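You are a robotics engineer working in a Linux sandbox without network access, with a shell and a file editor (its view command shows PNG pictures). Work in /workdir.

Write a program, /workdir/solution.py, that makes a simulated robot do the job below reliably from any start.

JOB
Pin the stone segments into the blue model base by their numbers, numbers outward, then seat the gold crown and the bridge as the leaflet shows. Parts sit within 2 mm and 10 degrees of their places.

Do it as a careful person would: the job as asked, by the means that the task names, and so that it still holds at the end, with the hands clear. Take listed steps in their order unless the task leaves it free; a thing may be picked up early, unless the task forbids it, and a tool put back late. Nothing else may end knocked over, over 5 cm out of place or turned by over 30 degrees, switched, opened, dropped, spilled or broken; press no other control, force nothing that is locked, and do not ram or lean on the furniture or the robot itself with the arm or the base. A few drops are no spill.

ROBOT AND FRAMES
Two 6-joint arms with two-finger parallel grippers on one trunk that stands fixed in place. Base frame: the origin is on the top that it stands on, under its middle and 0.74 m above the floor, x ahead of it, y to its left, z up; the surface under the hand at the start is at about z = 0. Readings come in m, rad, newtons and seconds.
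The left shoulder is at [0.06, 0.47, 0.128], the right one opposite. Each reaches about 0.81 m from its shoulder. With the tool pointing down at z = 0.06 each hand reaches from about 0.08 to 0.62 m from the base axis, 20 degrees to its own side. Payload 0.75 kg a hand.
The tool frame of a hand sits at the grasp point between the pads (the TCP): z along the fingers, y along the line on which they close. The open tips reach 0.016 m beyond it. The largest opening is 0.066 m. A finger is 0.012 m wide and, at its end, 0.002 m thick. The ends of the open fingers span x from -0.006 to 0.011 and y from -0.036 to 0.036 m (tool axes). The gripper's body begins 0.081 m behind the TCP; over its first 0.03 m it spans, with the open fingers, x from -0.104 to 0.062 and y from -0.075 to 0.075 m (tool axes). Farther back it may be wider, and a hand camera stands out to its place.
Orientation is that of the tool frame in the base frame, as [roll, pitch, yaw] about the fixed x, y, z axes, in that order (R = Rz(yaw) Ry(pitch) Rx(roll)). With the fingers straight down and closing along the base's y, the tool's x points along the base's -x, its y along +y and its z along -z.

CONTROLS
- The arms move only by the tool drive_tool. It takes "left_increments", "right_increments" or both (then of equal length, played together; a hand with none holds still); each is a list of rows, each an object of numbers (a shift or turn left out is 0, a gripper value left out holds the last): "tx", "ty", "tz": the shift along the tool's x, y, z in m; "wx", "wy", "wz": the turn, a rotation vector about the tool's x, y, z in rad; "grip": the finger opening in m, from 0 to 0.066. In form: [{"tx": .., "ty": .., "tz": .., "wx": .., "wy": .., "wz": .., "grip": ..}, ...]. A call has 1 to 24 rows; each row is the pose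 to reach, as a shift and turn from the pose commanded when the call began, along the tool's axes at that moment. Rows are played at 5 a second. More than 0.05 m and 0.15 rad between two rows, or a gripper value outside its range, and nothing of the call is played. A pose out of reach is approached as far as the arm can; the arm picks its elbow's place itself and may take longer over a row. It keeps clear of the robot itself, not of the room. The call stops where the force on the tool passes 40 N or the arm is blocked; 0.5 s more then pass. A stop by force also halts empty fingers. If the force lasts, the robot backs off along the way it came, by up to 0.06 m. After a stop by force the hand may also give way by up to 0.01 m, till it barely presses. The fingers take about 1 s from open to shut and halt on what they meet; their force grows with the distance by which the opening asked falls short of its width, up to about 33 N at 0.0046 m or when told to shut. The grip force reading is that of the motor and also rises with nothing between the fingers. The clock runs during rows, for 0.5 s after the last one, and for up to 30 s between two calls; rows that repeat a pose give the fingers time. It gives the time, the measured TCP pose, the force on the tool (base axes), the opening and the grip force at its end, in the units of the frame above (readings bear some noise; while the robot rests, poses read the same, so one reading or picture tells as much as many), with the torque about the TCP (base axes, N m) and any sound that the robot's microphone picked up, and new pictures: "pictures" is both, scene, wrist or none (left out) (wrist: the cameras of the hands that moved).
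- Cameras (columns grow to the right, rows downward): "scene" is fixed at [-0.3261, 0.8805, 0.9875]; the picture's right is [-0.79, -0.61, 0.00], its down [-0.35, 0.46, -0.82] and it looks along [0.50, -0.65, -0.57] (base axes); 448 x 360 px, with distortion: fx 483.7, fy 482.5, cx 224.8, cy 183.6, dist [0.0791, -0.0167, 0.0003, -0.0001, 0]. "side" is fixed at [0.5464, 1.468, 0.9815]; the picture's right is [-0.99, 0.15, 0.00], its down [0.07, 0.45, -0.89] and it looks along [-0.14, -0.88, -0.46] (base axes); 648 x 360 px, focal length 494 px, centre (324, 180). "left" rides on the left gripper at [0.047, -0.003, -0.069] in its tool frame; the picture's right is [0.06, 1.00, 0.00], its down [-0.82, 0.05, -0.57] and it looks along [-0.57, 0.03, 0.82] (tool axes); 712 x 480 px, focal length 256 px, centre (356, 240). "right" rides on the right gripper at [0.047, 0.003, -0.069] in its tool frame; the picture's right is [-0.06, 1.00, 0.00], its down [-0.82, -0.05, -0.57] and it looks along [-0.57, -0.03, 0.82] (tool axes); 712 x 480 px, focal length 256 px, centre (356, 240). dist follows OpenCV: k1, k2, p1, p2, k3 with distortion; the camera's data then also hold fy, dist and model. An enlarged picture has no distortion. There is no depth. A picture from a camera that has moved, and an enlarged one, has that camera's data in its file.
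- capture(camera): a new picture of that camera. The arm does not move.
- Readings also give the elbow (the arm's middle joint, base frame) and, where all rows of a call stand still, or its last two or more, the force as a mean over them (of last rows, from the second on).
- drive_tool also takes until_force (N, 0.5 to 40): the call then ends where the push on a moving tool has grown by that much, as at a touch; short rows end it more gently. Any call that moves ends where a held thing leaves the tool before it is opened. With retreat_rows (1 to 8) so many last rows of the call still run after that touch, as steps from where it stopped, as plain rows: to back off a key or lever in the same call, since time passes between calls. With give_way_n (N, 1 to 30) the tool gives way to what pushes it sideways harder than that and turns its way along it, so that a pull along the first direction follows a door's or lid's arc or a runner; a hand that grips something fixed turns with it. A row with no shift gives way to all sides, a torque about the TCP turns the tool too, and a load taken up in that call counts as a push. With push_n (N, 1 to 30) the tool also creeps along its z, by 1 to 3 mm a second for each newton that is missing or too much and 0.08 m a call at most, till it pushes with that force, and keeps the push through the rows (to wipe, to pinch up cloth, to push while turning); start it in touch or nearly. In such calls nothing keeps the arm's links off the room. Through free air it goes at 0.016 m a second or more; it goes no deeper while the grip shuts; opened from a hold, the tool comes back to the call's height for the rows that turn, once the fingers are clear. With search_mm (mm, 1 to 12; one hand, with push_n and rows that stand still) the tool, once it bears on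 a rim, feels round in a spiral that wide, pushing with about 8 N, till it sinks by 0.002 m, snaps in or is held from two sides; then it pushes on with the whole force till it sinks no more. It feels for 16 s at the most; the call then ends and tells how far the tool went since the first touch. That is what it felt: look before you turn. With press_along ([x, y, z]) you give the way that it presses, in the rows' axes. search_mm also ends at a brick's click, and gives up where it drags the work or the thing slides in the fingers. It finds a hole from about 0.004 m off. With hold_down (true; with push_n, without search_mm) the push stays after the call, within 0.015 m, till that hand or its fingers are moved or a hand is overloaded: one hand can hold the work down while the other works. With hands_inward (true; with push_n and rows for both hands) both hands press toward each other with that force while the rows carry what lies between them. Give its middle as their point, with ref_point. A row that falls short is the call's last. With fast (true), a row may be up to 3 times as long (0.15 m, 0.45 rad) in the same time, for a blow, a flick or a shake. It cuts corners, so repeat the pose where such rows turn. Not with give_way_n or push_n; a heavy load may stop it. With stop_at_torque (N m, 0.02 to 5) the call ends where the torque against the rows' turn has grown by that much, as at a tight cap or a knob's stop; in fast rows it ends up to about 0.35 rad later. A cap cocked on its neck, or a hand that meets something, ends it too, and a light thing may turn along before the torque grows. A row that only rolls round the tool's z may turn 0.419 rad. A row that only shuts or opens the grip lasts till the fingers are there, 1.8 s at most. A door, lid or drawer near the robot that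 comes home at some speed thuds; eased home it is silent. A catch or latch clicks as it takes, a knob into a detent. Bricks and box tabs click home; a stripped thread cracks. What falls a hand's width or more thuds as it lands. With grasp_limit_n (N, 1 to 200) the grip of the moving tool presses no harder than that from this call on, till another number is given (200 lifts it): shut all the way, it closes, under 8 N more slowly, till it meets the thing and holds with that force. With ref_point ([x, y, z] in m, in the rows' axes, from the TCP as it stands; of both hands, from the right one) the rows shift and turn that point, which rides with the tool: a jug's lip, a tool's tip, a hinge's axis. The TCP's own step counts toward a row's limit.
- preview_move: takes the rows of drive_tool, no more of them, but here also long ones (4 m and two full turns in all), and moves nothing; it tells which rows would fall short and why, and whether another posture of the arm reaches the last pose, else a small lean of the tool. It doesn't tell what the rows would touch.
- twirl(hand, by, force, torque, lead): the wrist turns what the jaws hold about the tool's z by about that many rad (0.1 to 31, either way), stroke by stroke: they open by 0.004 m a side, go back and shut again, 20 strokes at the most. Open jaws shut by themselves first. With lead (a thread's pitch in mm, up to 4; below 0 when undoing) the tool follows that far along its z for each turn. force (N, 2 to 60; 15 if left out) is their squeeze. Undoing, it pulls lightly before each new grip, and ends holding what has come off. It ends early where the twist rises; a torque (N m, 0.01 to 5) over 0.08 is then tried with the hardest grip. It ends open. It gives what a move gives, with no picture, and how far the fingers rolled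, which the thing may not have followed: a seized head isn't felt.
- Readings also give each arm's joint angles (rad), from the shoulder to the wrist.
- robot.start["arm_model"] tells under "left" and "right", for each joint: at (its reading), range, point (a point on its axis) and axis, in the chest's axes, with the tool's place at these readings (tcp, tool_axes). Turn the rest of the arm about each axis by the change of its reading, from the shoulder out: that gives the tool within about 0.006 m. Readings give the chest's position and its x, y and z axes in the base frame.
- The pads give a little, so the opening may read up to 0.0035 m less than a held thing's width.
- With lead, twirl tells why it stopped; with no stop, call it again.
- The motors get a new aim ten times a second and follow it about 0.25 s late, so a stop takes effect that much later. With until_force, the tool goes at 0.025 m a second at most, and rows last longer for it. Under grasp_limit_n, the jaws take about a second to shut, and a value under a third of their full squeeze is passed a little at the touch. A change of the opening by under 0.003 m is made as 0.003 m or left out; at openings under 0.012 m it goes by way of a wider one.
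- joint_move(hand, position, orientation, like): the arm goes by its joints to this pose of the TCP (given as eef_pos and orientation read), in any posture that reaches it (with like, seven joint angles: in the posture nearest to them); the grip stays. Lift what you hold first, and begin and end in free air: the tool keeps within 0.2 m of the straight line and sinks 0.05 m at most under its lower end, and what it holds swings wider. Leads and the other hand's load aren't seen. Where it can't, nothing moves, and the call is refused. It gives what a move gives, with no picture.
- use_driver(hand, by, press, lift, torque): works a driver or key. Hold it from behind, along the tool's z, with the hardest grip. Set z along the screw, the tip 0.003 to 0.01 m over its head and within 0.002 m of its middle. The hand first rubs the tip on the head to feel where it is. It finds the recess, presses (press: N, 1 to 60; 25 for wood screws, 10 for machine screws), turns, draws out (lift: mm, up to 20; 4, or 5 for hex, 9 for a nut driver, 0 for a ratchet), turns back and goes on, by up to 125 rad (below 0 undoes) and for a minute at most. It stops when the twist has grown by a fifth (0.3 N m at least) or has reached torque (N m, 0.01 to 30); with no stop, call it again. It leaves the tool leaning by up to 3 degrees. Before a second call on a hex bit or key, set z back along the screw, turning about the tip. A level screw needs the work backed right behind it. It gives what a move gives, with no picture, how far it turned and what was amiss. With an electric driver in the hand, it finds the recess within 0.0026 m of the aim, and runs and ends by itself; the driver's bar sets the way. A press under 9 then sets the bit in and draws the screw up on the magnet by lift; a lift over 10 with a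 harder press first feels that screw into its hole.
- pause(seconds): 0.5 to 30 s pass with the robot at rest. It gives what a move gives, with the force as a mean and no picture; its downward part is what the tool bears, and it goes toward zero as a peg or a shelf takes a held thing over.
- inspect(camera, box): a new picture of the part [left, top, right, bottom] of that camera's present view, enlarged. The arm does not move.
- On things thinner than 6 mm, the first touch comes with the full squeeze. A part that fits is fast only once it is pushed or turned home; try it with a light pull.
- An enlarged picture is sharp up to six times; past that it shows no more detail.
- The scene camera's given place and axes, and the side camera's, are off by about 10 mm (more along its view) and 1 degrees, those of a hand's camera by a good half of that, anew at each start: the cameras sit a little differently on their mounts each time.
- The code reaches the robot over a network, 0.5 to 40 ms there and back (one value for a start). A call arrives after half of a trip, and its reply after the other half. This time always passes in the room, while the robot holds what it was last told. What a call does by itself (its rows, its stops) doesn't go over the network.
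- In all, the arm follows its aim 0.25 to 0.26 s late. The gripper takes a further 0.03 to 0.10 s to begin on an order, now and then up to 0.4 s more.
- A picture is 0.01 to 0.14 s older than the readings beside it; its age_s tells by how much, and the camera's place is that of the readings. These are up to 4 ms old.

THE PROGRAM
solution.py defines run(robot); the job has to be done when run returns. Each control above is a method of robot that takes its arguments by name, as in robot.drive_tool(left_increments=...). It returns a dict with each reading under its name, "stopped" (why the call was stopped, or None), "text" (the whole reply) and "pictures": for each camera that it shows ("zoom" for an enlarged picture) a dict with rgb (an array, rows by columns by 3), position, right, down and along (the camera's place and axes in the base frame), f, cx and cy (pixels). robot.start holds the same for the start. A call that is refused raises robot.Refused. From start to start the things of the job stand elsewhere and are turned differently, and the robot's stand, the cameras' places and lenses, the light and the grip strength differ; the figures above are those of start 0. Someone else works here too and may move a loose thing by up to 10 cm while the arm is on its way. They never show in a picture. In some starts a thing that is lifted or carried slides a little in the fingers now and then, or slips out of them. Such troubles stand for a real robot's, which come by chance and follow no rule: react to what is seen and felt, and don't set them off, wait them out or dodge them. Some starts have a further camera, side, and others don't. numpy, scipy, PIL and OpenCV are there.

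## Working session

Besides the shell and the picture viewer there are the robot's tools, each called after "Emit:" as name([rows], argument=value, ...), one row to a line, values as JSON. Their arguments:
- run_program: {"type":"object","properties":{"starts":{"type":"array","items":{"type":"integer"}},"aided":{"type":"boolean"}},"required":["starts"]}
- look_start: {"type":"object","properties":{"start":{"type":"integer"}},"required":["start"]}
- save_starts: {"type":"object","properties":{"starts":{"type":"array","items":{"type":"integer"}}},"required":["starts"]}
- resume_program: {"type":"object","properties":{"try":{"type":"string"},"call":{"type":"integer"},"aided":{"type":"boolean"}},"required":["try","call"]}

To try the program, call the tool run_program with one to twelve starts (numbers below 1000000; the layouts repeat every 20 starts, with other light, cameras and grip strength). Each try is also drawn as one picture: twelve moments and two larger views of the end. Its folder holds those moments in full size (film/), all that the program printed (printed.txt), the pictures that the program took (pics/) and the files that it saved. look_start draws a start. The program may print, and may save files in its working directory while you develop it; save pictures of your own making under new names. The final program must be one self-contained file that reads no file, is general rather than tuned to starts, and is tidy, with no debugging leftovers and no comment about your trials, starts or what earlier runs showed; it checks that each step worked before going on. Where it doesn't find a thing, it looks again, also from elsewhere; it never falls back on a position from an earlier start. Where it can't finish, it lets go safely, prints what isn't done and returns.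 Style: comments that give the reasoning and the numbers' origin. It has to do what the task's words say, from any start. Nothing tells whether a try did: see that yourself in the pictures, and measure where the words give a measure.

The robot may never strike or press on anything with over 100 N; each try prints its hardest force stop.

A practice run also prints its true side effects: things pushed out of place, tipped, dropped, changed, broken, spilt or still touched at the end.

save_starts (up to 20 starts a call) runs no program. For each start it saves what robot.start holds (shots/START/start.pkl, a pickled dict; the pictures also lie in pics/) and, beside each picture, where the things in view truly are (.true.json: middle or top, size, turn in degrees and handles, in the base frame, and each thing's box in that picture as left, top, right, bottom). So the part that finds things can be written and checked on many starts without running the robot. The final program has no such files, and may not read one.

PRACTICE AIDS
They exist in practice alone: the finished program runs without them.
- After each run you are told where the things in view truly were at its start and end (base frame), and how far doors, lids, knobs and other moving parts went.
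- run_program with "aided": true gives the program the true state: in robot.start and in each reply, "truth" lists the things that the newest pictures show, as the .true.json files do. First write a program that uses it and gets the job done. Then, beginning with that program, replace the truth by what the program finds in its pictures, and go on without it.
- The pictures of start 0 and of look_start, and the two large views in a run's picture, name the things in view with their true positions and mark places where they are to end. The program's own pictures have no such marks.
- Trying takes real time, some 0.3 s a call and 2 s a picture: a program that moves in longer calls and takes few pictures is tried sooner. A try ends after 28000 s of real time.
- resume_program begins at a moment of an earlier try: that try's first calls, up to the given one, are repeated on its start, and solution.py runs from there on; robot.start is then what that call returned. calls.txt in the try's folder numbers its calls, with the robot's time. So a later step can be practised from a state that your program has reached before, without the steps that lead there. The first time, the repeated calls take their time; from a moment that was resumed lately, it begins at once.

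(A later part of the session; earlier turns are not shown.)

```bash
cd /workdir/dev; cat src/j_survey.py src/k_recognition.py
```

```text
# ---------------------------------------------------------------------------
# Surveying the table in wide pictures
# ---------------------------------------------------------------------------

DIRECTIONS = np.array([np.cos(np.arange(24) * np.pi / 12), np.sin(np.arange(24) * np.pi / 12)])


def match_outlines(shape, poses, sightings):
    """Shifts each pose so that the shape's convex outline suits the pixels seen in some pictures.

    Returns the shifted poses and their root mean square misfits in metres.
    """
    poses = np.array(poses)
    heights = poses[:, 2, 3].copy()
    for _ in range(2):
        # The height is known to about 2 mm, where an outline's rim is good to 0.5 mm.
        rows, misses = [[0, 0, 0.25]], [0.25 * (heights - poses[:, 2, 3])[:, None]]
        middle = carry(poses, shape.middle).mean(0)
        for picture, pixels in sightings:
            scale = picture.scale_at(middle)
            reach = (picture.pixels(carry(poses, shape.corners)) @ DIRECTIONS).max(1)
            misses.append(((pixels @ DIRECTIONS).max(0) + 0.4 - reach) / scale)
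            rows += list(((picture.pixels(middle + MM * np.eye(3)) - picture.pixels(middle)) @ DIRECTIONS).T / (scale * MM))
        rows, misses = np.array(rows), np.hstack(misses)
        steps = misses @ np.linalg.pinv(rows).T
        poses[:, :3, 3] += steps
    return poses, np.sqrt(((misses - steps @ rows.T) ** 2).mean(1))


def rim_of(pixels):
    return cv2.convexHull(pixels.astype(np.float32))[:, 0]


def ground_area(picture, pixels, height):
    return cv2.contourArea(rim_of(picture.at_height(rim_of(pixels), height)[:, :2].clip(-1.5, 1.5)))


def covered(picture, things, grow=2):
    """The pixels that things take up."""
    mask = np.zeros(picture.size[::-1], bool)
    for thing in things:
        for loft in thing.shape.lofts:
            corners = carry(thing.pose, np.vstack([loft.outer_corners, loft.samples[:, :3]]))
            ahead = (corners - picture.eye) @ picture.pose[:3, 2] > 0.03
            if ahead.sum() > 2:
                mask |= outline_mask(picture, corners[ahead], grow)
    return mask


def find_base(colours, leaflets, seated=()):
    """The Fit of the base in a picture, else only the middle of what may be the base, else None."""
    picture, guess = colours.picture, None
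    blue = opened(colours.blue & ~covered(picture, leaflets))
    for pixels in regions(blue, 60)[:4]:
        middle = picture.at_height(pixels.mean(0), BASE_TOP)
        # The block's top has 56 square cm; the other model's blue frame lies beyond the mast.
        if not 15e-4 < ground_area(picture, pixels, BASE_TOP) < 110e-4 or middle[1] > 0.12:
            continue
        guess = middle if guess is None else guess
        poses, misfits = match_outlines(BLUE_BLOCK, shift(*middle) @ turn("z", np.arange(90) * 4 * DEG), [(picture, rim_of(pixels))])
        lowest = np.flatnonzero((misfits <= np.roll(misfits, 1)) & (misfits < np.roll(misfits, -1)))
        for pose in poses[lowest[np.argsort(misfits[lowest])][:3]]:
            blockers = [hand_in(picture)] + [Thing(PARTS[name], pose @ ON_BASE[name]) for name in seated]
            fit = fit_edges(picture, BASE_FACE, Fit(pose, spread((2 * MM, 2 * MM, 6 * MM), 2.5 * DEG)), blockers)
            # Fitted once more with hardly any prior, it tells what this picture alone shows.
            fit = fit_edges(picture, BASE_FACE, Fit(fit.pose, spread(10 * MM, 5 * DEG)), blockers, fit.pose, 2)
            if fit.match > 0.8 and fit.count > 120:
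                return fit
    return guess


def hand_in(picture):
    return Thing(hand_shape(round(picture.opening, 3)), picture.hand)


def find_wall(views):
    """How far the table reaches to the right (its least y), less a margin."""
    sides = []
    for colours in views:
        ground = colours.picture.at_height(np.argwhere(opened(colours.table, 5))[:, ::-1], 0)
        sides += list(ground[(ground[:, 0] > 0.15) & (ground[:, 0] < 0.45), 1])
    sides = np.sort(sides)
    # The table goes on without a break; what lies beyond a gap is not table.
    thin = np.flatnonzero(sides[40:] - sides[:-40] > 6 * MM)
    thin = thin[sides[thin] < SHOULDER[1]]
    return sides[thin[-1] + 40 if len(thin) else 0] + 3 * MM


LEAFLET_WIDTH, LEAFLET_HEIGHT, LEAFLET_LEAN = 0.42, 0.27, 0.5     # an A3 sheet, 63 degrees steep


def leaflet_foot(colours, pixels):
    """The length and the pose (x away from the robot) of the edge on which a sheet stands."""
    rim = rim_of(colours.picture.at_height(pixels, 0)[:, :2].clip(-1.5, 1.5))
    rim = cv2.approxPolyDP(rim, 3 * MM, True)[:, 0]
    best = 0, None
    for start, end in zip(rim, np.roll(rim, -1, axis=0)):
        length = np.linalg.norm(end - start)
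        pose = shift(*(start + end) / 2, 0) @ turn("z", np.arctan2(end[0] - start[0], start[1] - end[1]))
        if pose[0, 0] > 0.7 and length > best[0] and pose[0, 3] < 0.7:
            before = colours.picture.pixels(carry(pose, np.linspace((-0.012, -length / 2, 0), (-0.012, length / 2, 0), 30)))
            if sample(colours.table.astype(np.float32), before[None]).mean() > 0.3:
                best = length, pose
    return best


def find_leaflets(views, margin):
    """The wedges that the large pale sheets take up."""
    sheets = []
    for colours in views:
        paper = cv2.morphologyEx(colours.pale.astype(np.uint8), cv2.MORPH_CLOSE, np.ones((5, 5), np.uint8))
        sheets += [(colours.picture, pixels, *leaflet_foot(colours, pixels)) for pixels in regions(opened(paper), 400)
                   if ground_area(colours.picture, pixels, 0) > 0.016]
    sheets.sort(key=lambda sheet: -sheet[2])
    leaflets = []
    while sheets and sheets[0][2] > 0.06:
        pose, span, others = sheets[0][3], np.zeros(2), []
        for sheet in sheets:
            eye, rays = carry(inverse(pose), sheet[0].eye), sheet[0].rays(sheet[1]) @ pose[:3, :3]
            slope = np.array([1, 0, -LEAFLET_LEAN])
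            along = eye[1] - rays[:, 1] * (eye @ slope) / np.maximum(rays @ slope, 1e-3)
            wider = np.array([min(span[0], np.percentile(along, 0.5)), max(span[1], np.percentile(along, 99.5))])
            if np.ptp(wider) < LEAFLET_WIDTH + 0.05 or sheet is sheets[0]:
                span = wider
            else:
                others.append(sheet)
        # What has not been seen of it may be on either side.
        span += np.array([-1, 1]) * max(LEAFLET_WIDTH - np.ptp(span), 0)
        profile = np.array([(0, 0), (LEAFLET_LEAN * LEAFLET_HEIGHT, LEAFLET_HEIGHT), (0.2, 0)])
        wedge = Loft([[(x / MM, y / MM, z / MM) for x, z in profile] for y in span], "white", spacing=30)
        leaflets.append(Thing(Shape([wedge]), pose, margin))
        sheets = others
    return leaflets


class Plan:
    """A map of the table from above, in cells of a millimetre."""
    CORNER, SIZE = np.array([-0.08, -0.70]), (640, 900)

    def __init__(self, views, hiding):
        self.views = views
        self.cells = np.stack(np.meshgrid(*map(np.arange, self.SIZE)), -1) * MM + self.CORNER
        self.clear = [colours.free & ~covered(colours.picture, hiding) for colours in views]

    def share(self, kind, height):
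        """For each cell at a height, the share of the views that show a kind of colour; NaN if none see it."""
        points = np.dstack([self.cells, np.full(self.cells.shape[:2], height)])
        votes = voters = 0
        for colours, clear in zip(self.views, self.clear):
            pixels = colours.picture.pixels(points)
            near = np.linalg.norm(points - colours.picture.eye, axis=-1) < 0.5
            seen = sample(clear.astype(np.float32), pixels) * colours.picture.holds(pixels) * near
            votes, voters = votes + seen * sample(getattr(colours, kind).astype(np.float32), pixels), voters + seen
        return votes / np.where(voters > 0.5, voters, np.nan)

    def bars(self, kind, height):
        """The pose (x lengthwise), length and width of each patch of a colour at a height."""
        mask = cv2.morphologyEx((self.share(kind, height) > 0.6).astype(np.uint8), cv2.MORPH_CLOSE, np.ones((5, 5), np.uint8))
        for cells in regions(opened(mask, 7), 1200):
            middle, sides, angle = cv2.minAreaRect(cells.astype(np.float32))
            middle, angle = np.array(middle) * MM + self.CORNER, angle + 90 * (sides[0] < sides[1])
            if middle[0] > 0.03:    # behind the mast, the table ends
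                yield shift(*middle, height) @ turn("z", angle * DEG), max(sides) * MM, min(sides) * MM

    def racks(self):
        return [Thing(rack, pose) for pose, length, width in self.bars("pale", RACK_TOP) for rack in RACKS
                if abs(length - rack.length) < 14 * MM and abs(width - 40 * MM) < 10 * MM]

    def stands(self):
        return [Thing(STAND, shift(0, 0, -STAND_TOP) @ pose) for pose, length, width in self.bars("dark", STAND_TOP)
                if abs(length - 100 * MM) < 14 * MM and abs(width - 40 * MM) < 12 * MM]

    def spots(self):
        """Where there are things of the stone's or the gold's colour, and of about a part's size."""
        found = []
        for colours, clear in zip(self.views, self.clear):
            picture = colours.picture
            for pixels in regions(cv2.dilate((colours.warm & clear).astype(np.uint8), np.ones((3, 3), np.uint8)), 30):
                middle = picture.at_height(pixels.mean(0), 12 * MM)
                area = len(pixels) / picture.scale_at(middle) ** 2
                slant = np.linalg.norm((middle - picture.eye)[:2]) / picture.eye[2]
                red, blue = (np.median(tint[pixels[:, 1], pixels[:, 0]]) for tint in (colours.red, colours.blueness))
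                if 0.6e-4 < area < 16e-4 and slant < 1.3 and red < 0.6 and blue < -0.15:
                    found.append((slant, middle))
        spots = []
        # The steepest view places a thing best; in a slanting one it shifts with its height.
        for slant, middle in sorted(found, key=lambda spot: spot[0]):
            if all(np.linalg.norm(middle - other) > (14 + 14 * slant) * MM for other in spots):
                spots.append(middle)
        return spots

    @cached_property
    def table(self):
        return self.share("table", 0)

    def is_bare(self, point):
        column, row = np.clip((point[:2] - self.CORNER) / MM, 3, np.subtract(self.SIZE, 4)).astype(int)
        return self.table[row - 3:row + 4, column - 3:column + 4].mean() > 0.8

    def ground(self):
        """What else lies about, as Things, and a few points with much bare table round them."""
        clutter = []
        for cells in regions(opened(self.table < 0.3, 5), 100):
            rim = cv2.approxPolyDP(rim_of(cells), 1.0, True)[:, 0] + self.CORNER / MM
            # The other loose things are up to 16 mm high; what lies beyond the table's edge doesn't count.
            if len(rim) > 2 and np.ptp(rim, axis=0).max() < 200:
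                clutter.append(Thing(Shape([Loft([[(x, y, z) for x, y in rim] for z in (0, 17)], "black", spacing=50)]), np.eye(4), MM))
        room = cv2.distanceTransform((cv2.blur(np.nan_to_num(self.table), (5, 5)) > 0.6).astype(np.uint8), cv2.DIST_L2, 5) * MM
        # The hand can lean every way where it is about 0.35 m from the shoulder.
        reach = np.linalg.norm(self.cells - SHOULDER[:2], axis=-1)
        worth, points = np.minimum(room, 0.06) - 0.2 * abs(reach - 0.35) - (room < 0.025) - (self.cells[..., 1] > 0.1), []
        while len(points) < 3 and worth.max() > -0.5:
            points.append(self.cells.reshape(-1, 2)[worth.argmax()])
            worth -= np.linalg.norm(self.cells - points[-1], axis=-1) < 0.08
        return clutter, np.array(points)


# ---------------------------------------------------------------------------
# Telling which part lies how
# ---------------------------------------------------------------------------

def resting(shape, down):
    """The pose in which a shape rests on the level z = 0, with a way in its own axes downward."""
    pose = np.eye(4)
    pose[:3, :3] = Rotation.align_vectors([(0, 0, -1)], [down])[0].as_matrix()
    middle = carry(pose, shape.middle)
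    return shift(-middle[0], -middle[1], -carry(pose, shape.corners)[:, 2].min()) @ pose


def rests(name):
    """The ways in which a part rests: upright, on an end (a cut face), on a side or upside down."""
    if name in SEGMENTS:
        left, right = (cut[2] * DEG for cut in CUTS[name])
        downs = [(0, 0, -1), (-np.cos(left), -np.sin(left), 0), (np.cos(right), np.sin(right), 0), (0, 1, 0), (0, -1, 0)]
    elif name == "crown":
        downs = [(0, 0, -1), (1, 0, 0), (0, 1, 0), (0, 0, 1)]
    else:
        downs = [(0, 0, -1), (0, 1, 0), (0, -1, 0), (0, 0, 1)]
    return np.array([resting(PARTS[name], down) for down in downs])


def error_of(name, pose, goal):
    """How far (m, rad) a part's pose is from another; the crown looks the same after half a turn."""
    middle = shift(*PARTS[name].middle)
    halves = (0, np.pi) if name == "crown" else (0,)
    return min((gap_between(pose @ middle, goal @ middle @ turn("z", half)) for half in halves), key=lambda gap: gap[1])


PAINTS = ("stone", "brass", "red", "gold", "white")


class View:
    """A picture in which parts are sought, and the things that may hide them."""

    def __init__(self, colours, others):
        self.picture = colours.picture
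        self.blockers = [hand_in(self.picture)] + [thing for thing in others if in_sight(self.picture, thing)]
        red, blue = colours.red, colours.blueness
        warm = np.clip((red - blue - 0.25) / 0.2, 0, 1)
        crimson = np.clip((red + blue - 0.25) / 0.25, 0, 1) * warm
        yellow = np.clip((-blue - 1.45 * red) / 0.3, 0, 1) * warm
        # Metal may mirror the lamps, and then it is white.
        glare = 0.55 * ((colours.bright > 1.1 * colours.level) & ~colours.table)
        chances = {"stone": warm * (1 - crimson) * (1 - 0.6 * yellow), "red": 1.5 * crimson + 0.2 * warm,
                   "brass": np.maximum(warm * (1 - crimson) * (0.6 + 0.6 * yellow), glare),
                   "gold": np.maximum(1.3 * yellow, glare),
                   "white": (np.hypot(red - 0.18, blue + 0.12) < 0.13) & (colours.bright > 0.6 * colours.level)}
        known = covered(self.picture, [thing for thing in self.blockers if thing.shape in PARTS.values()])
        # From -1 to about 1: how much a pixel speaks against or for each paint.
        self.odds = np.dstack([(2 * chances[paint] - 1) * (colours.free & ~known) for paint in PAINTS]).astype(np.float32)

    def likely_poses(self, shape, poses, reach):
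        """Slides each pose by up to `reach` over its level, to where the colours suit it best.

        Returns the poses and their scores, in square millimetres that suit.
        """
        picture, grain = self.picture, 0.8 * MM
        middles = carry(poses, shape.middle)
        shrink = 1 / (grain * picture.scale_at(middles.mean(0)))
        half, slack = int(shape.radius / grain) + 2, int(reach / grain) + 1
        used = sorted({PAINTS.index(loft.paint) for loft in shape.lofts})
        odds = cv2.resize(self.odds[..., used], None, fx=shrink, fy=shrink, interpolation=cv2.INTER_AREA)
        masks = np.eye(len(PAINTS) + 1, dtype=np.float32)[:, 1:][:, used]
        centres = picture.pixels(middles)
        corners = [(picture.pixels(carry(poses, loft.outer_corners)) - centres[:, None]) * shrink + half for loft in shape.lofts]
        orders = paint_order(shape, poses, picture.eye)
        poses, scores = poses.copy(), np.zeros(len(poses))
        for i, centre in enumerate(centres):
            labels = painted(shape, [each[i] for each in corners], orders[i], (2 * half + 1,) * 2)
            window = cv2.warpAffine(odds, np.c_[np.eye(2), half + slack + 0.5 - (centre + 0.5) * shrink], (2 * (half + slack) + 1,) * 2)
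            _, scores[i], _, place = cv2.minMaxLoc(cv2.matchTemplate(window, masks[labels], cv2.TM_CCORR))
            poses[i, :3, 3] += picture.at_height(centre + (np.array(place) - slack) / shrink, middles[i, 2]) - middles[i]
        return poses, scores * (grain / MM) ** 2

    def colour_score(self, shape, pose):
        """The square millimetres of the picture that suit a shape's paints, less those that don't."""
        picture = self.picture
        corners = [picture.pixels(carry(pose, loft.outer_corners)) for loft in shape.lofts]
        labels = painted(shape, corners, paint_order(shape, pose, picture.eye), picture.size)[::2, ::2]
        inside = labels > 0
        return 4 * self.odds[::2, ::2][inside, labels[inside] - 1].sum() / (MM * picture.scale_at(pose[:3, 3])) ** 2

    def digit_match(self, number, pose):
        """How like its number (up to 1) a segment's outer face looks; None if that does not show."""
        x, z = np.meshgrid(np.arange(3.125, -3.2, -0.25), np.arange(9.725, 1.4, -0.25))
        face = carry(pose, np.column_stack([x.ravel(), np.full(x.size, PROFILE[0][0] + 0.2), z.ravel()]) * MM)
        picture, pixels = self.picture, self.picture.pixels(face)
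        if unit(picture.eye - face.mean(0)) @ pose[:3, 1] < 0.25 or not picture.holds(pixels).all():
            return None
        if hidden(picture, face[::7], self.blockers).mean() > 0.15:
            return None
        patch = sample(picture.rgb[..., 0], pixels.reshape(*x.shape, 2))
        if patch.std() < 0.12 * patch.mean():
            return 0.0
        return cv2.matchTemplate(-patch, cv2.resize(DIGITS[number], None, fx=2, fy=2), cv2.TM_CCOEFF_NORMED).max()


def in_sight(picture, thing):
    """Whether any of a thing may lie within a picture's frame."""
    way = thing.middle - picture.eye
    distance = np.linalg.norm(way)
    axis, corner = unit(picture.rays([picture.size / 2, (0, 0)]))
    return np.arccos(way @ axis / distance) < 1.2 * np.arccos(axis @ corner) + np.arcsin(min(thing.shape.radius / distance, 1))


def paint_order(shape, poses, eye):
    """A shape's lofts from the farthest to the nearest."""
    return np.argsort(-np.linalg.norm(carry(poses, [loft.corners.mean(0) for loft in shape.lofts]) - eye, axis=-1))


def painted(shape, corners, order, size):
    """An image of the paints' numbers (from 1), given the pixels of each loft's corners."""
    labels = np.zeros(size[::-1], np.uint8)
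    for index in order:
        outline = cv2.convexHull((corners[index] * 8).astype(np.int32))
        cv2.fillConvexPoly(labels, outline, 1 + PAINTS.index(shape.lofts[index].paint), shift=3)
    return labels


@dataclass(eq=False)
class Guess:
    """A part in a pose, and how well that explains the views so far."""
    name: object
    fit: Fit
    score: float = 0.0
    matches: list = field(default_factory=list)
    read: bool = False      # its number has been seen where it should be

    def weigh(self, views):
        """Fits it to the views that it has not met yet."""
        for view in views[len(self.matches):]:
            # Pictures from different postures agree to about 0.4 mm.
            prior = Fit(self.fit.pose, self.fit.cov + spread(0.4 * MM, 0.4 * DEG))
            self.fit = fit_edges(view.picture, PARTS[self.name], prior, view.blockers)
            self.matches.append(self.fit.match)
            # The right shape finds over 0.9 of its edges and a wrong one about 0.7; the right
            # digit matches by 0.9 and a wrong one by 0.6. The weights make these as telling as the colours.
            self.score += view.colour_score(PARTS[self.name], self.fit.pose) + 200 * (self.fit.match - 1)
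            digit = view.digit_match(self.name, self.fit.pose) if self.name in SEGMENTS else None
            if digit is not None:
                self.score += 250 * (max(digit, 0.4) - 0.7)
                self.read |= digit > 0.78
        return self

    def differs(self, other):
        return self.name != other.name or error_of(self.name, self.fit.pose, other.fit.pose)[1] > 25 * DEG


def first_guesses(view, names, spot, level, slots, leaning):
    """The likeliest ways in which the named parts may rest or lean on a level near a spot, or stand in slots."""
    yaws = turn("z", np.arange(30) * 12 * DEG)
    leans = [turn(axis, angle) for axis in "xy" for angle in (-0.4, 0.4)] if leaning else [np.eye(4)]
    found = []
    for name in names:
        for rest, lean in product(rests(name), leans):
            rest = resting(PARTS[name], -(lean @ rest)[2, :3])
            poses, scores = view.likely_poses(PARTS[name], shift(*spot[:2], level) @ yaws @ rest, 14 * MM)
            peaks = np.flatnonzero((scores >= np.roll(scores, 1)) & (scores > np.roll(scores, -1)))
            found += [(scores[i], name, poses[i]) for i in peaks]
        if slots and name in SEGMENTS:
            poses, scores = view.likely_poses(PARTS[name], np.array(slots), 3 * MM)
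            found += [(score, name, pose) for score, pose in zip(scores, poses)]
    found.sort(key=lambda guess: -guess[0])
    return [Guess(name, Fit(pose, spread(1.2 * MM, 5 * DEG))) for score, name, pose in found[:32] if score > 0.7 * found[0][0]]


def look_alikes(guess, names):
    """The guesses with the same body in the same place, but another number or the other side out."""
    halves = (0, np.pi) if guess.name in (1, 2, 7, 8, 9, "bridge") else (0,)
    family = next((family for family in ((1, 2, 7, 8, 9), (4, 5, 6)) if guess.name in family), (guess.name,))
    return [Guess(name, Fit(guess.fit.pose @ turn("z", half), spread(0.8 * MM, 3 * DEG)))
            for name in family if name in names for half in halves]


def best_guesses(guesses, views, names):
    """The guesses that differ from each other and are still worth keeping, the best first."""
    guesses = [guess.weigh(views) for guess in guesses]
    guesses += [guess.weigh(views) for guess in look_alikes(max(guesses, key=lambda guess: guess.score), names)]
    kept = []
    for guess in sorted(guesses, key=lambda guess: -guess.score):
        if not kept or (guess.score > kept[0].score - 120 and all(guess.differs(other) for other in kept)):
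            kept.append(guess)
    return kept[:12]
```

```bash
cd /workdir/dev; cat src/l_planning.py src/m_scout.py
```

```text
# ---------------------------------------------------------------------------
# Choosing grips, and places at which to change them
# ---------------------------------------------------------------------------

HOVER = 30 * MM         # lifts a pin, or the fingertips, clear of the tallest teeth
SPARE_OPENING = 9 * MM  # of the fingers round a part; in the crowded arch, half of it
SQUEEZE = 1.2 * MM      # by which the opening reads less than the width of a held part


@dataclass
class Grips:
    """Poses of the hand in a part's axes, the part's width in each, and how poorly each holds."""
    poses: np.ndarray
    widths: np.ndarray
    costs: np.ndarray

    def __add__(self, other):
        return Grips(*(np.concatenate([getattr(self, key), getattr(other, key)]) for key in ("poses", "widths", "costs")))


def faces_to_pinch(name):
    """Pairs of faces (mm): the turn from y to across them, their middle, half sizes and distance, and a cost."""
    if name in SEGMENTS:
        left, right = CUTS[name]
        inner = right[0] + PROFILE[0][0] * np.sin(right[2] * DEG)
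        # The cut faces slant, and they can't be held once there is a neighbour.
        return [(0, (0, 0, 5.5), (inner, 5.5), 16.2, 0), (90, (0, 0, 7), (7, 7), right[0] - left[0] + 1, 1)]
    middle, length = PARTS[name].middle / MM, np.ptp(PARTS[name].corners[:, 0]) / MM
    return [(0, (0, 0, 3.2), (4, 2.5), 10.6, 0), (90, (*middle[:2], 3.2), (4, 2.5), length, 0.5)]


@lru_cache(maxsize=None)
def grips_for(name):
    """Grips from all round each pair of faces, with the fingertips well on them."""
    pitches = np.array([0, 12, 25, 35, 42, 48, 55, 65, 78, 90, 115, 132, 138, 155]) * DEG
    pitches = np.r_[pitches, -pitches[1:], np.pi] if name in COVERS else np.r_[pitches[:11], -pitches[1:11]]
    pad = FINGER_TIP + np.array([(x, 0, z) for x in np.linspace(-5.5, 5.5, 7) for z in (0.7, -0.5, -2)]) * MM
    poses, widths, costs = [], [], []
    for angle, middle, halves, width, cost in faces_to_pinch(name):
        faces = shift(*np.multiply(middle, MM)) @ turn("z", angle * DEG)
        for flip, pitch, x, z in product((0, np.pi), pitches, np.arange(-3, 4), (-0.25, 0.3)):
            hand = shift(x * MM, 0, z * halves[1] * MM) @ turn("z", flip) @ turn("y", pitch) @ FINGERS_DOWN @ shift(*-FINGER_TIP)
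            share = np.clip((halves - abs(carry(hand, pad)[:, ::2]) / MM) / 1.5 + 0.5, 0, 1).prod(1).mean()
            if share > 0.33:
                poses.append(faces @ hand)
                widths.append(width * MM)
                costs.append(cost + 1.5 * (1 - share) + 0.08 * abs(x))
    return Grips(np.array(poses), np.array(widths), np.array(costs))


def raised(hand, height):
    """The hand drawn up and away between its fingers' planes."""
    across = hand[..., :3, 1]
    moved = np.array(hand)
    moved[..., :3, 3] += height * unit(np.array([0, 0, 1]) - across * across[..., 2:])
    return moved


def room_to_work(mover, hand, width, spare, ignore):
    """The room for a hand to come down to a pose and leave it, shut on a part or opened."""
    joints = joints_for(np.array([raised(hand, height) for height in (0, 5 * MM, 13 * MM, HOVER)]))
    return min(mover.room(joints, opening, ignore, loaded=False) for opening in (width - SQUEEZE, width + spare))


@dataclass(eq=False)
class Place:
    """A pose for a part, on the table or in the axes of the Thing that holds it there."""
    local: np.ndarray
    holder: Thing = None
    depth: float = 0.0      # how far the pin or the stump goes in

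    @property
    def pose(self):
        return self.local if self.holder is None else self.holder.pose @ self.local

    @property
    def slack(self):
        """How far above its place a part may be let go: a pin with 7 mm in its slot slides home."""
        return max(self.depth - 7 * MM, 0)


class Route:
    """The cheapest way of a part to its seat, through up to two stops at which the grip is changed.

    The costs of each grip at each place begin as hopeful ones, from the arm's posture alone.
    Only those on the best route are checked for room, until that route stays the best.
    """
    STOP_COST = 3.0

    def __init__(self, mover, grips, start, seats, stops, ignore):
        """Without a start (a Place), the part is in the hand by the last of the grips."""
        self.mover, self.grips, self.start, self.ignore = mover, grips, start, ignore
        self.places = seats + stops + ([start] if start else [])
        self.seats, self.stops = np.arange(len(seats)), len(seats) + np.arange(len(stops))
        poses = np.array([shift(0, 0, place.slack) @ place.pose for place in self.places])
        self.hands = poses[:, None] @ grips.poses
        self.costs = np.full(self.hands.shape[:2], np.inf)
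        # Leant by over 60 degrees, the hand's body would meet the table.
        upright = self.hands[..., 2, 2] < -0.5
        self.costs[upright] = self.posture_costs(self.hands[upright])
        self.checked = np.zeros(self.costs.shape, bool)

    def posture_costs(self, hands):
        joints = joints_for(hands)
        corners = hand_points(0.022)[ConvexHull(hand_points(0.022)).vertices]
        height = (hands[:, 2, :3] @ corners.T + hands[:, 2, 3:] + allowance(corners)).min(1) - TABLE_MARGIN
        usable = self.mover.possible(joints) & self.mover.possible(joints_for(raised(hands, HOVER))) & (height > -0.5 * MM)
        spare = np.minimum(joints - JOINT_LOW, JOINT_HIGH - joints).min(1)
        return np.where(usable, 0.6 * np.arccos(-hands[:, 2, 2].clip(-1, 1)) ** 3 + 4 * np.maximum(0.2 - spare, 0), np.inf)

    def check(self, place, grip):
        """Adds the cost of tight room to a grip at a place."""
        spare = SPARE_OPENING / 2 if place in self.seats else SPARE_OPENING
        room = room_to_work(self.mover, self.hands[place, grip], self.grips.widths[grip], spare, self.ignore)
        self.checked[place, grip] = True
        self.costs[place, grip] += 0.8 * max(1 - room / MM, 0) ** 1.5 if room > -0.5 * MM else np.inf
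        if room < -7 * MM:      # then moving the fingertips a little won't help
            self.costs[place, abs(self.grips.poses[:, :3, :3] - self.grips.poses[grip, :3, :3]).max((1, 2)) < 1e-6] = np.inf

    def cheapest(self):
        """The cost of the best route by the costs so far, and its steps: (place, grip) to take and to put."""
        taking = self.costs + self.grips.costs
        seat = self.seats[self.costs[self.seats].argmin(0)]
        onward, stages = self.costs[self.seats].min(0), []
        for _ in range(2 if len(self.stops) else 0):
            totals = taking[self.stops] + onward
            via = self.costs[self.stops] + totals.min(1)[:, None] + self.STOP_COST
            stages.append((via.min(0) < onward, via.argmin(0), totals.argmin(1)))
            onward = np.minimum(onward, via.min(0))
        if self.start:
            grip = np.argmin(taking[-1] + onward)
            cost, steps = taking[-1, grip] + onward[grip], [(len(self.places) - 1, grip)]
        else:
            grip, cost, steps = len(onward) - 1, onward[-1], []
        for stopping, stop_for, grip_from in reversed(stages):
            if stopping[grip]:
                stop = stop_for[grip]
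                steps += [(self.stops[stop], grip), (self.stops[stop], grip_from[stop])]
                grip = grip_from[stop]
        return cost, steps + [(seat[grip], grip)]

    def first_step(self):
        """The cost of the best route, the number of its first grip and the Place to put the part."""
        for _ in range(2500):
            cost, steps = self.cheapest()
            if not np.isfinite(cost):
                break
            unchecked = [step for step in steps if not self.checked[step]]
            if not unchecked:
                place, grip = steps[1 if self.start else 0]
                return cost, grip, self.places[place]
            for step in unchecked:
                self.check(*step)
        return np.inf, None, None


# ---------------------------------------------------------------------------
# Keeping track of where everything is
# ---------------------------------------------------------------------------

@dataclass(eq=False)
class Part(Thing):
    holder: Thing = None    # the base, a rack or the stand, if it sits in one


SPOT = Shape([Loft([circle(18, z) for z in (0, 36)], "stone", spacing=50)])     # holds any part, however it lies


class Scene:
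    """What is known to be on the table."""

    def __init__(self):
        self.wall = SHOULDER[1] - FOOT_RADIUS
        self.base = None
        self.leaflets, self.racks, self.stands, self.clutter = [], [], [], []
        self.parts = {}     # by name; not the one in the hand
        self.spots = []     # what looks like a part but has no name yet
        self.free = np.zeros((0, 2))    # points with bare table all round

    @property
    def solids(self):
        """The things whose shapes are known."""
        return ([self.base] if self.base else []) + self.racks + self.stands + list(self.parts.values())

    @property
    def things(self):
        return self.solids + self.leaflets + self.spots + self.clutter

    @property
    def seated(self):
        return [name for name, part in self.parts.items() if part.holder is self.base]

    def move(self, thing, pose):
        """Gives a thing a new pose, with all that sits in it."""
        for part in self.parts.values():
            if part.holder is thing:
                part.pose = pose @ inverse(thing.pose) @ part.pose
        thing.pose = pose

    def level_at(self, point):
        """The height of what a loose part would rest on at a point."""
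        for thing, level in [(self.base, BASE_TOP)] + [(rack, RACK_TOP) for rack in self.racks] + [(stand, STAND_TOP) for stand in self.stands]:
            if thing.distances(np.array([(*point[:2], level - 2 * MM)]), 1.0)[0] < 0:
                return level
        return 0.0


def around(point, reach):
    return point + reach * np.vstack([np.eye(3), -np.eye(3)])


def same_bar(one, other):
    """Whether two racks or stands are one and the same, perhaps turned end for end."""
    return (one.shape is other.shape and np.linalg.norm(one.middle - other.middle) < 7 * MM
            and abs(one.pose[:3, 0] @ other.pose[:3, 1]) < 0.1)


class Scout:
    """Looks about with the hand camera, and keeps the Scene up to date."""

    def __init__(self, mover):
        self.mover, self.arm, self.scene = mover, mover.arm, mover.scene
        self.tint = None
        self.overviews = []

    def colours(self, picture):
        return Colours(picture, self.tint)

    def locate_base(self):
        """Looks over the table from above until something like the base shows; returns its middle."""
        for x, y, z, yaw, pitch in ((0.27, -0.27, 0.27, 0, 0.15), (0.27, -0.15, 0.27, 0, 0.0), (0.22, -0.22, 0.22, 0.3, 0.5),
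                                    (0.28, -0.36, 0.26, 0, 0.2), (0.26, -0.05, 0.26, 0, 0.3)):
            self.mover.travel(shift(x, y, z) @ turn("z", yaw) @ turn("y", pitch) @ FINGERS_DOWN)
            picture = self.arm.look()
            self.overviews.append(picture)
            if self.tint is None:
                self.tint = table_tint(picture)
            # Before the calibration, places may be 25 mm off.
            self.scene.leaflets = find_leaflets([self.colours(view) for view in self.overviews], 25 * MM)
            found = find_base(self.colours(picture), self.scene.leaflets)
            if found is not None and self.scene.leaflets:
                return found.pose[:3, 3] if isinstance(found, Fit) else found
        raise Trouble("the base was not found")

    def view_fingers(self, middle):
        """Two Fits of the hand in the camera's axes; where the ground behind is too dark, it moves on."""
        views = []
        for count, opening in enumerate((0.022, 0.046, 0.03, 0.056, 0.016, 0.04)):
            self.arm.set_grip(opening)
            fit = find_fingers(self.arm)
            if fit:
                views.append(fit)
                self.arm.camera = inverse(fit.pose)
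            elif count:
                self.mover.look_from(middle + (0, 0, 0.05), sight_line(2.4 * count, 0.3), 0.2)
            if len(views) == 2:
                return views
        raise Trouble("the fingers could not be made out")

    def calibrate(self):
        """Looks at the fingers, and at the base from all round, until the views agree."""
        arm, mover = self.arm, self.mover
        middle = self.locate_base()
        finger_views, base_views, base = self.view_fingers(middle), [], None
        arm.set_grip(WIDE_OPEN)
        # Each view bends the joints differently: yaw of the hand, its lean, and the camera's distance.
        for count, (yaw, pitch, roll, distance) in enumerate(3 * [
                (0, 0.2, 0, 0.2), (1.2, -0.3, 0.2, 0.17), (2.4, 0.3, 0, 0.17), (0, 0.75, 0.3, 0.24), (0, -0.35, 0, 0.17),
                (-1.2, -0.3, -0.2, 0.17), (-2.4, 0.3, 0, 0.17), (-1.3, 0.5, 0.4, 0.2)]):
            pose = turn("z", bearing(middle) + yaw) @ turn("y", pitch) @ turn("x", roll) @ FINGERS_DOWN
            pose[:3, 3] = middle - pose[:3, :3] @ (arm.camera[:3, 3] + distance * np.array([-0.25, 0, 0.97]))
            if mover.room(joints_for(pose)) < 12 * MM or mover.lowest(pose) < 0.07:
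                continue
            mover.travel(pose)
            picture = arm.look(middle + circle(0.06 if len(base_views) > 2 else 0.075, 0))
            fit = find_base(self.colours(picture), self.scene.leaflets)
            if not isinstance(fit, Fit):
                middle = self.locate_base() if fit is None else fit
                continue
            if len(base_views) > 2 and np.linalg.norm((fit.pose - base)[:2, 3]) > 12 * MM:
                base_views = []     # it has been moved
            base_views.append((picture.reading, seen_from(picture.pose, fit)))
            base, misfits = calibrate(arm, finger_views, base_views, fit.pose)
            middle = base[:3, 3]
            if count >= 6 and (misfits < 6).sum() >= 5:
                self.scene.base = Thing(BASE, base)
                dev("calibrated", misfits.round(1))  # dev
                return
        raise Trouble("the views of the base do not agree")

    def wide_views(self, twist):
        """The Colours of wide pictures that cover the table between them."""
        arm, mover = self.arm, self.mover
        for x, y in ((0.3, -0.45), (0.36, -0.2), (0.33, 0.0), (0.14, -0.06), (0.06, -0.22)):
            for x_less, pitch in product((0, 0.03, 0.06), (0.15, 0.4, -0.1, 0.65)):
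                pose = turn("y", pitch) @ turn("z", twist) @ FINGERS_DOWN
                pose[:3, 3] = (x - x_less, y, 0) - pose[:3, :3] @ (arm.camera[:3, 3] + 0.29 * np.array([-0.12, 0, 0.99]))
                if mover.room(joints_for(pose)) > 10 * MM:
                    with suppress(NoWay):
                        mover.travel(pose)
                        self.overviews.append(arm.look())
                        break
        pictures, self.overviews = self.overviews, []
        for picture in pictures:    # some may date from before the calibration
            picture.pose, picture.hand = arm.camera_pose(picture.reading), link_poses(picture.reading + arm.offsets)[3]
        return [self.colours(picture) for picture in pictures]

    def follow_base(self, views):
        """Finds the base anew in the view that is most nearly above it, should it have been moved."""
        scene = self.scene
        fits = [(view.picture, find_base(view, scene.leaflets, scene.seated)) for view in views]
        fits = [(unit(picture.eye - fit.pose[:3, 3])[2], fit.pose) for picture, fit in fits if isinstance(fit, Fit)]
        if fits:
            pose = max(fits, key=lambda fit: fit[0])[1]
            scene.move(scene.base, shift(*pose[:2, 3], BASE_TOP) @ turn("z", heading(pose)))

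    def survey(self, twist=0.0):
        """Maps the table anew; parts are taken to lie where they did, unless the table is bare there."""
        scene = self.scene
        views = self.wide_views(twist)
        scene.leaflets = find_leaflets(views, 6 * MM) or scene.leaflets
        scene.wall = min(find_wall(views), SHOULDER[1] - FOOT_RADIUS)
        self.follow_base(views)
        plan = Plan(views, scene.leaflets + OWN_PARTS + [scene.base] + [scene.parts[name] for name in scene.seated])
        old = scene.racks + scene.stands
        scene.racks, scene.stands = ([next((known for known in old if same_bar(known, bar)), bar) for bar in bars]
                                     for bars in (plan.racks(), plan.stands()))
        scene.parts = {name: part for name, part in scene.parts.items()
                       if (part.holder in scene.solids if part.holder else not plan.is_bare(part.middle))}
        # The other job's parts lie beyond y = 0.2.
        scene.spots = [Thing(SPOT, shift(*spot[:2], scene.level_at(spot))) for spot in plan.spots() if spot[1] < 0.2
                       and all(np.linalg.norm((spot - part.middle)[:2]) > 22 * MM for part in scene.parts.values())]
        scene.clutter, scene.free = Plan(views, OWN_PARTS + scene.solids + scene.leaflets + scene.spots).ground()
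        dev("survey", len(scene.racks), len(scene.stands), len(scene.spots), len(scene.clutter), len(scene.free), round(scene.wall, 3))  # dev

    def view_of(self, middle, reach, subjects):
        """A close View, from where the hand is, of the things at a point."""
        picture = self.arm.look(around(middle, reach))
        return View(self.colours(picture), [thing for thing in self.scene.solids if thing not in subjects])

    def guesses_at(self, spot, names):
        """Looks at a spot from above, then at what seems to be its number, until one guess stands out."""
        scene, views, guesses = self.scene, [], []
        level = spot.pose[2, 3]
        middle, sight = spot.pose[:3, 3] + (0, 0, 12 * MM), sight_line(bearing(spot.middle), 0.2)
        slots = [rack.pose @ slot @ turn("z", half) for rack in scene.racks for slot in rack.shape.slots for half in (0, np.pi)]
        slots = [slot for slot in slots if np.linalg.norm((slot[:3, 3] - middle)[:2]) < 25 * MM]
        for aside in (0.25, -0.6, 0.9, 2.5):
            self.mover.look_from(middle, sight, 0.12, [spot])
            views.append(self.view_of(middle, (24 if guesses else 32) * MM, []))
            for leaning in (False, True):
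                if not guesses or np.mean(guesses[0].matches) < 0.8:
                    guesses += first_guesses(views[0], names, middle, level, slots, leaning)
                if not guesses:
                    return []
                guesses = best_guesses(guesses, views, names)
            best = guesses[0]
            lead = best.score - max([guess.score for guess in guesses[1:]], default=-np.inf)
            dev(" view", best.name, np.round(best.matches, 2), round(min(lead, 999)), best.read)  # dev
            if len(views) > 1 and lead > (25 if best.read else 60):
                break
            middle, outward = carry(best.fit.pose, PARTS[best.name].middle), best.fit.pose[:3, 1]
            sight = sight_line(np.arctan2(-outward[1], -outward[0]) + aside, 0.9 if outward[2] < 0.7 else 0.5)
        return [guess for guess in guesses if np.mean(guess.matches) > 0.72]

    def name_spots(self):
        """Turns spots into parts. Those whose numbers were read have the first claim to their names."""
        scene, found = self.scene, []
        for spot in sorted(scene.spots, key=lambda spot: bearing(spot.middle)):
            names = [name for name in PARTS if name not in scene.parts]
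            with suppress(NoWay):
                found.append((spot, self.guesses_at(spot, names) if names else []))
        for spot, guesses in sorted(found, key=lambda pair: not (pair[1] and pair[1][0].read)):
            guess = next((guess for guess in guesses if guess.name not in scene.parts), None)
            if guess:
                scene.spots.remove(spot)
                rack = next((rack for rack in scene.racks if rack.distances(guess.fit.pose[None, :3, 3], 1.0)[0] < 3 * MM), None)
                scene.parts[guess.name] = Part(PARTS[guess.name], guess.fit.pose, holder=rack)

    def find_caps(self, stand):
        """Finds out which way round the stand is, and what sits on it."""
        scene, ways = self.scene, []
        self.mover.look_from(stand.middle, sight_line(bearing(stand.middle), 0.35), 0.14, [stand] + scene.spots)
        view = self.view_of(stand.middle, 48 * MM, [stand])
        for half in (0, np.pi):
            fit = fit_edges(view.picture, STAND, Fit(stand.pose @ turn("z", half), spread(2.5 * MM, (0.3 * DEG, 0.3 * DEG, 2 * DEG))), view.blockers)
            caps = [Guess(name, Fit(fit.pose @ ON_STAND[name], spread(0.8 * MM, 2 * DEG))).weigh([view])
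                    for name in COVERS if name not in scene.parts]
            ways.append((sum(cap.score for cap in caps), fit, caps))
        _, fit, caps = max(ways, key=lambda way: way[0])
        dev("stand", round(fit.match, 2), [round(way[0]) for way in ways], [(cap.name, round(cap.fit.match, 2), round(cap.score)) for cap in caps])  # dev
        scene.move(stand, fit.pose)
        for cap in caps:
            if cap.fit.match > 0.7 and cap.score > -30:
                scene.parts[cap.name] = Part(PARTS[cap.name], cap.fit.pose, holder=stand)
                scene.spots = [spot for spot in scene.spots if np.linalg.norm((spot.middle - cap.fit.pose[:3, 3])[:2]) > 20 * MM]

    def explore(self, twist):
        if not len(self.arm.load):
            self.arm.set_grip(WIDE_OPEN)
        self.survey(twist)
        if any(name not in self.scene.parts for name in COVERS):
            for stand in self.scene.stands:
                self.find_caps(stand)
        self.name_spots()

    def sighting(self, shape, prior, blockers):
        """Fits a shape to a new picture, taken from where the hand is."""
        picture = self.arm.look(carry(prior.pose, shape.middle + 1.1 * (shape.corners - shape.middle) + 3 * MM * unit(shape.corners - shape.middle)))
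        blockers = [hand_in(picture)] + [thing for thing in blockers if in_sight(picture, thing)]
        fit = fit_edges(picture, shape, prior, blockers)
        devfit(picture, shape, prior, fit, blockers)  # dev
        return fit

    def measure(self, thing, doubt, load=()):
        """Corrects a thing's pose as seen from here, which cancels what the calibration leaves."""
        others = [other for other in self.scene.solids if other is not thing]
        fit = self.sighting(BASE_FACE if thing is self.scene.base else thing.shape, Fit(thing.pose, doubt), others + list(load))
        if fit.match < 0.7:
            raise Lost(thing)
        self.scene.move(thing, fit.pose)
```

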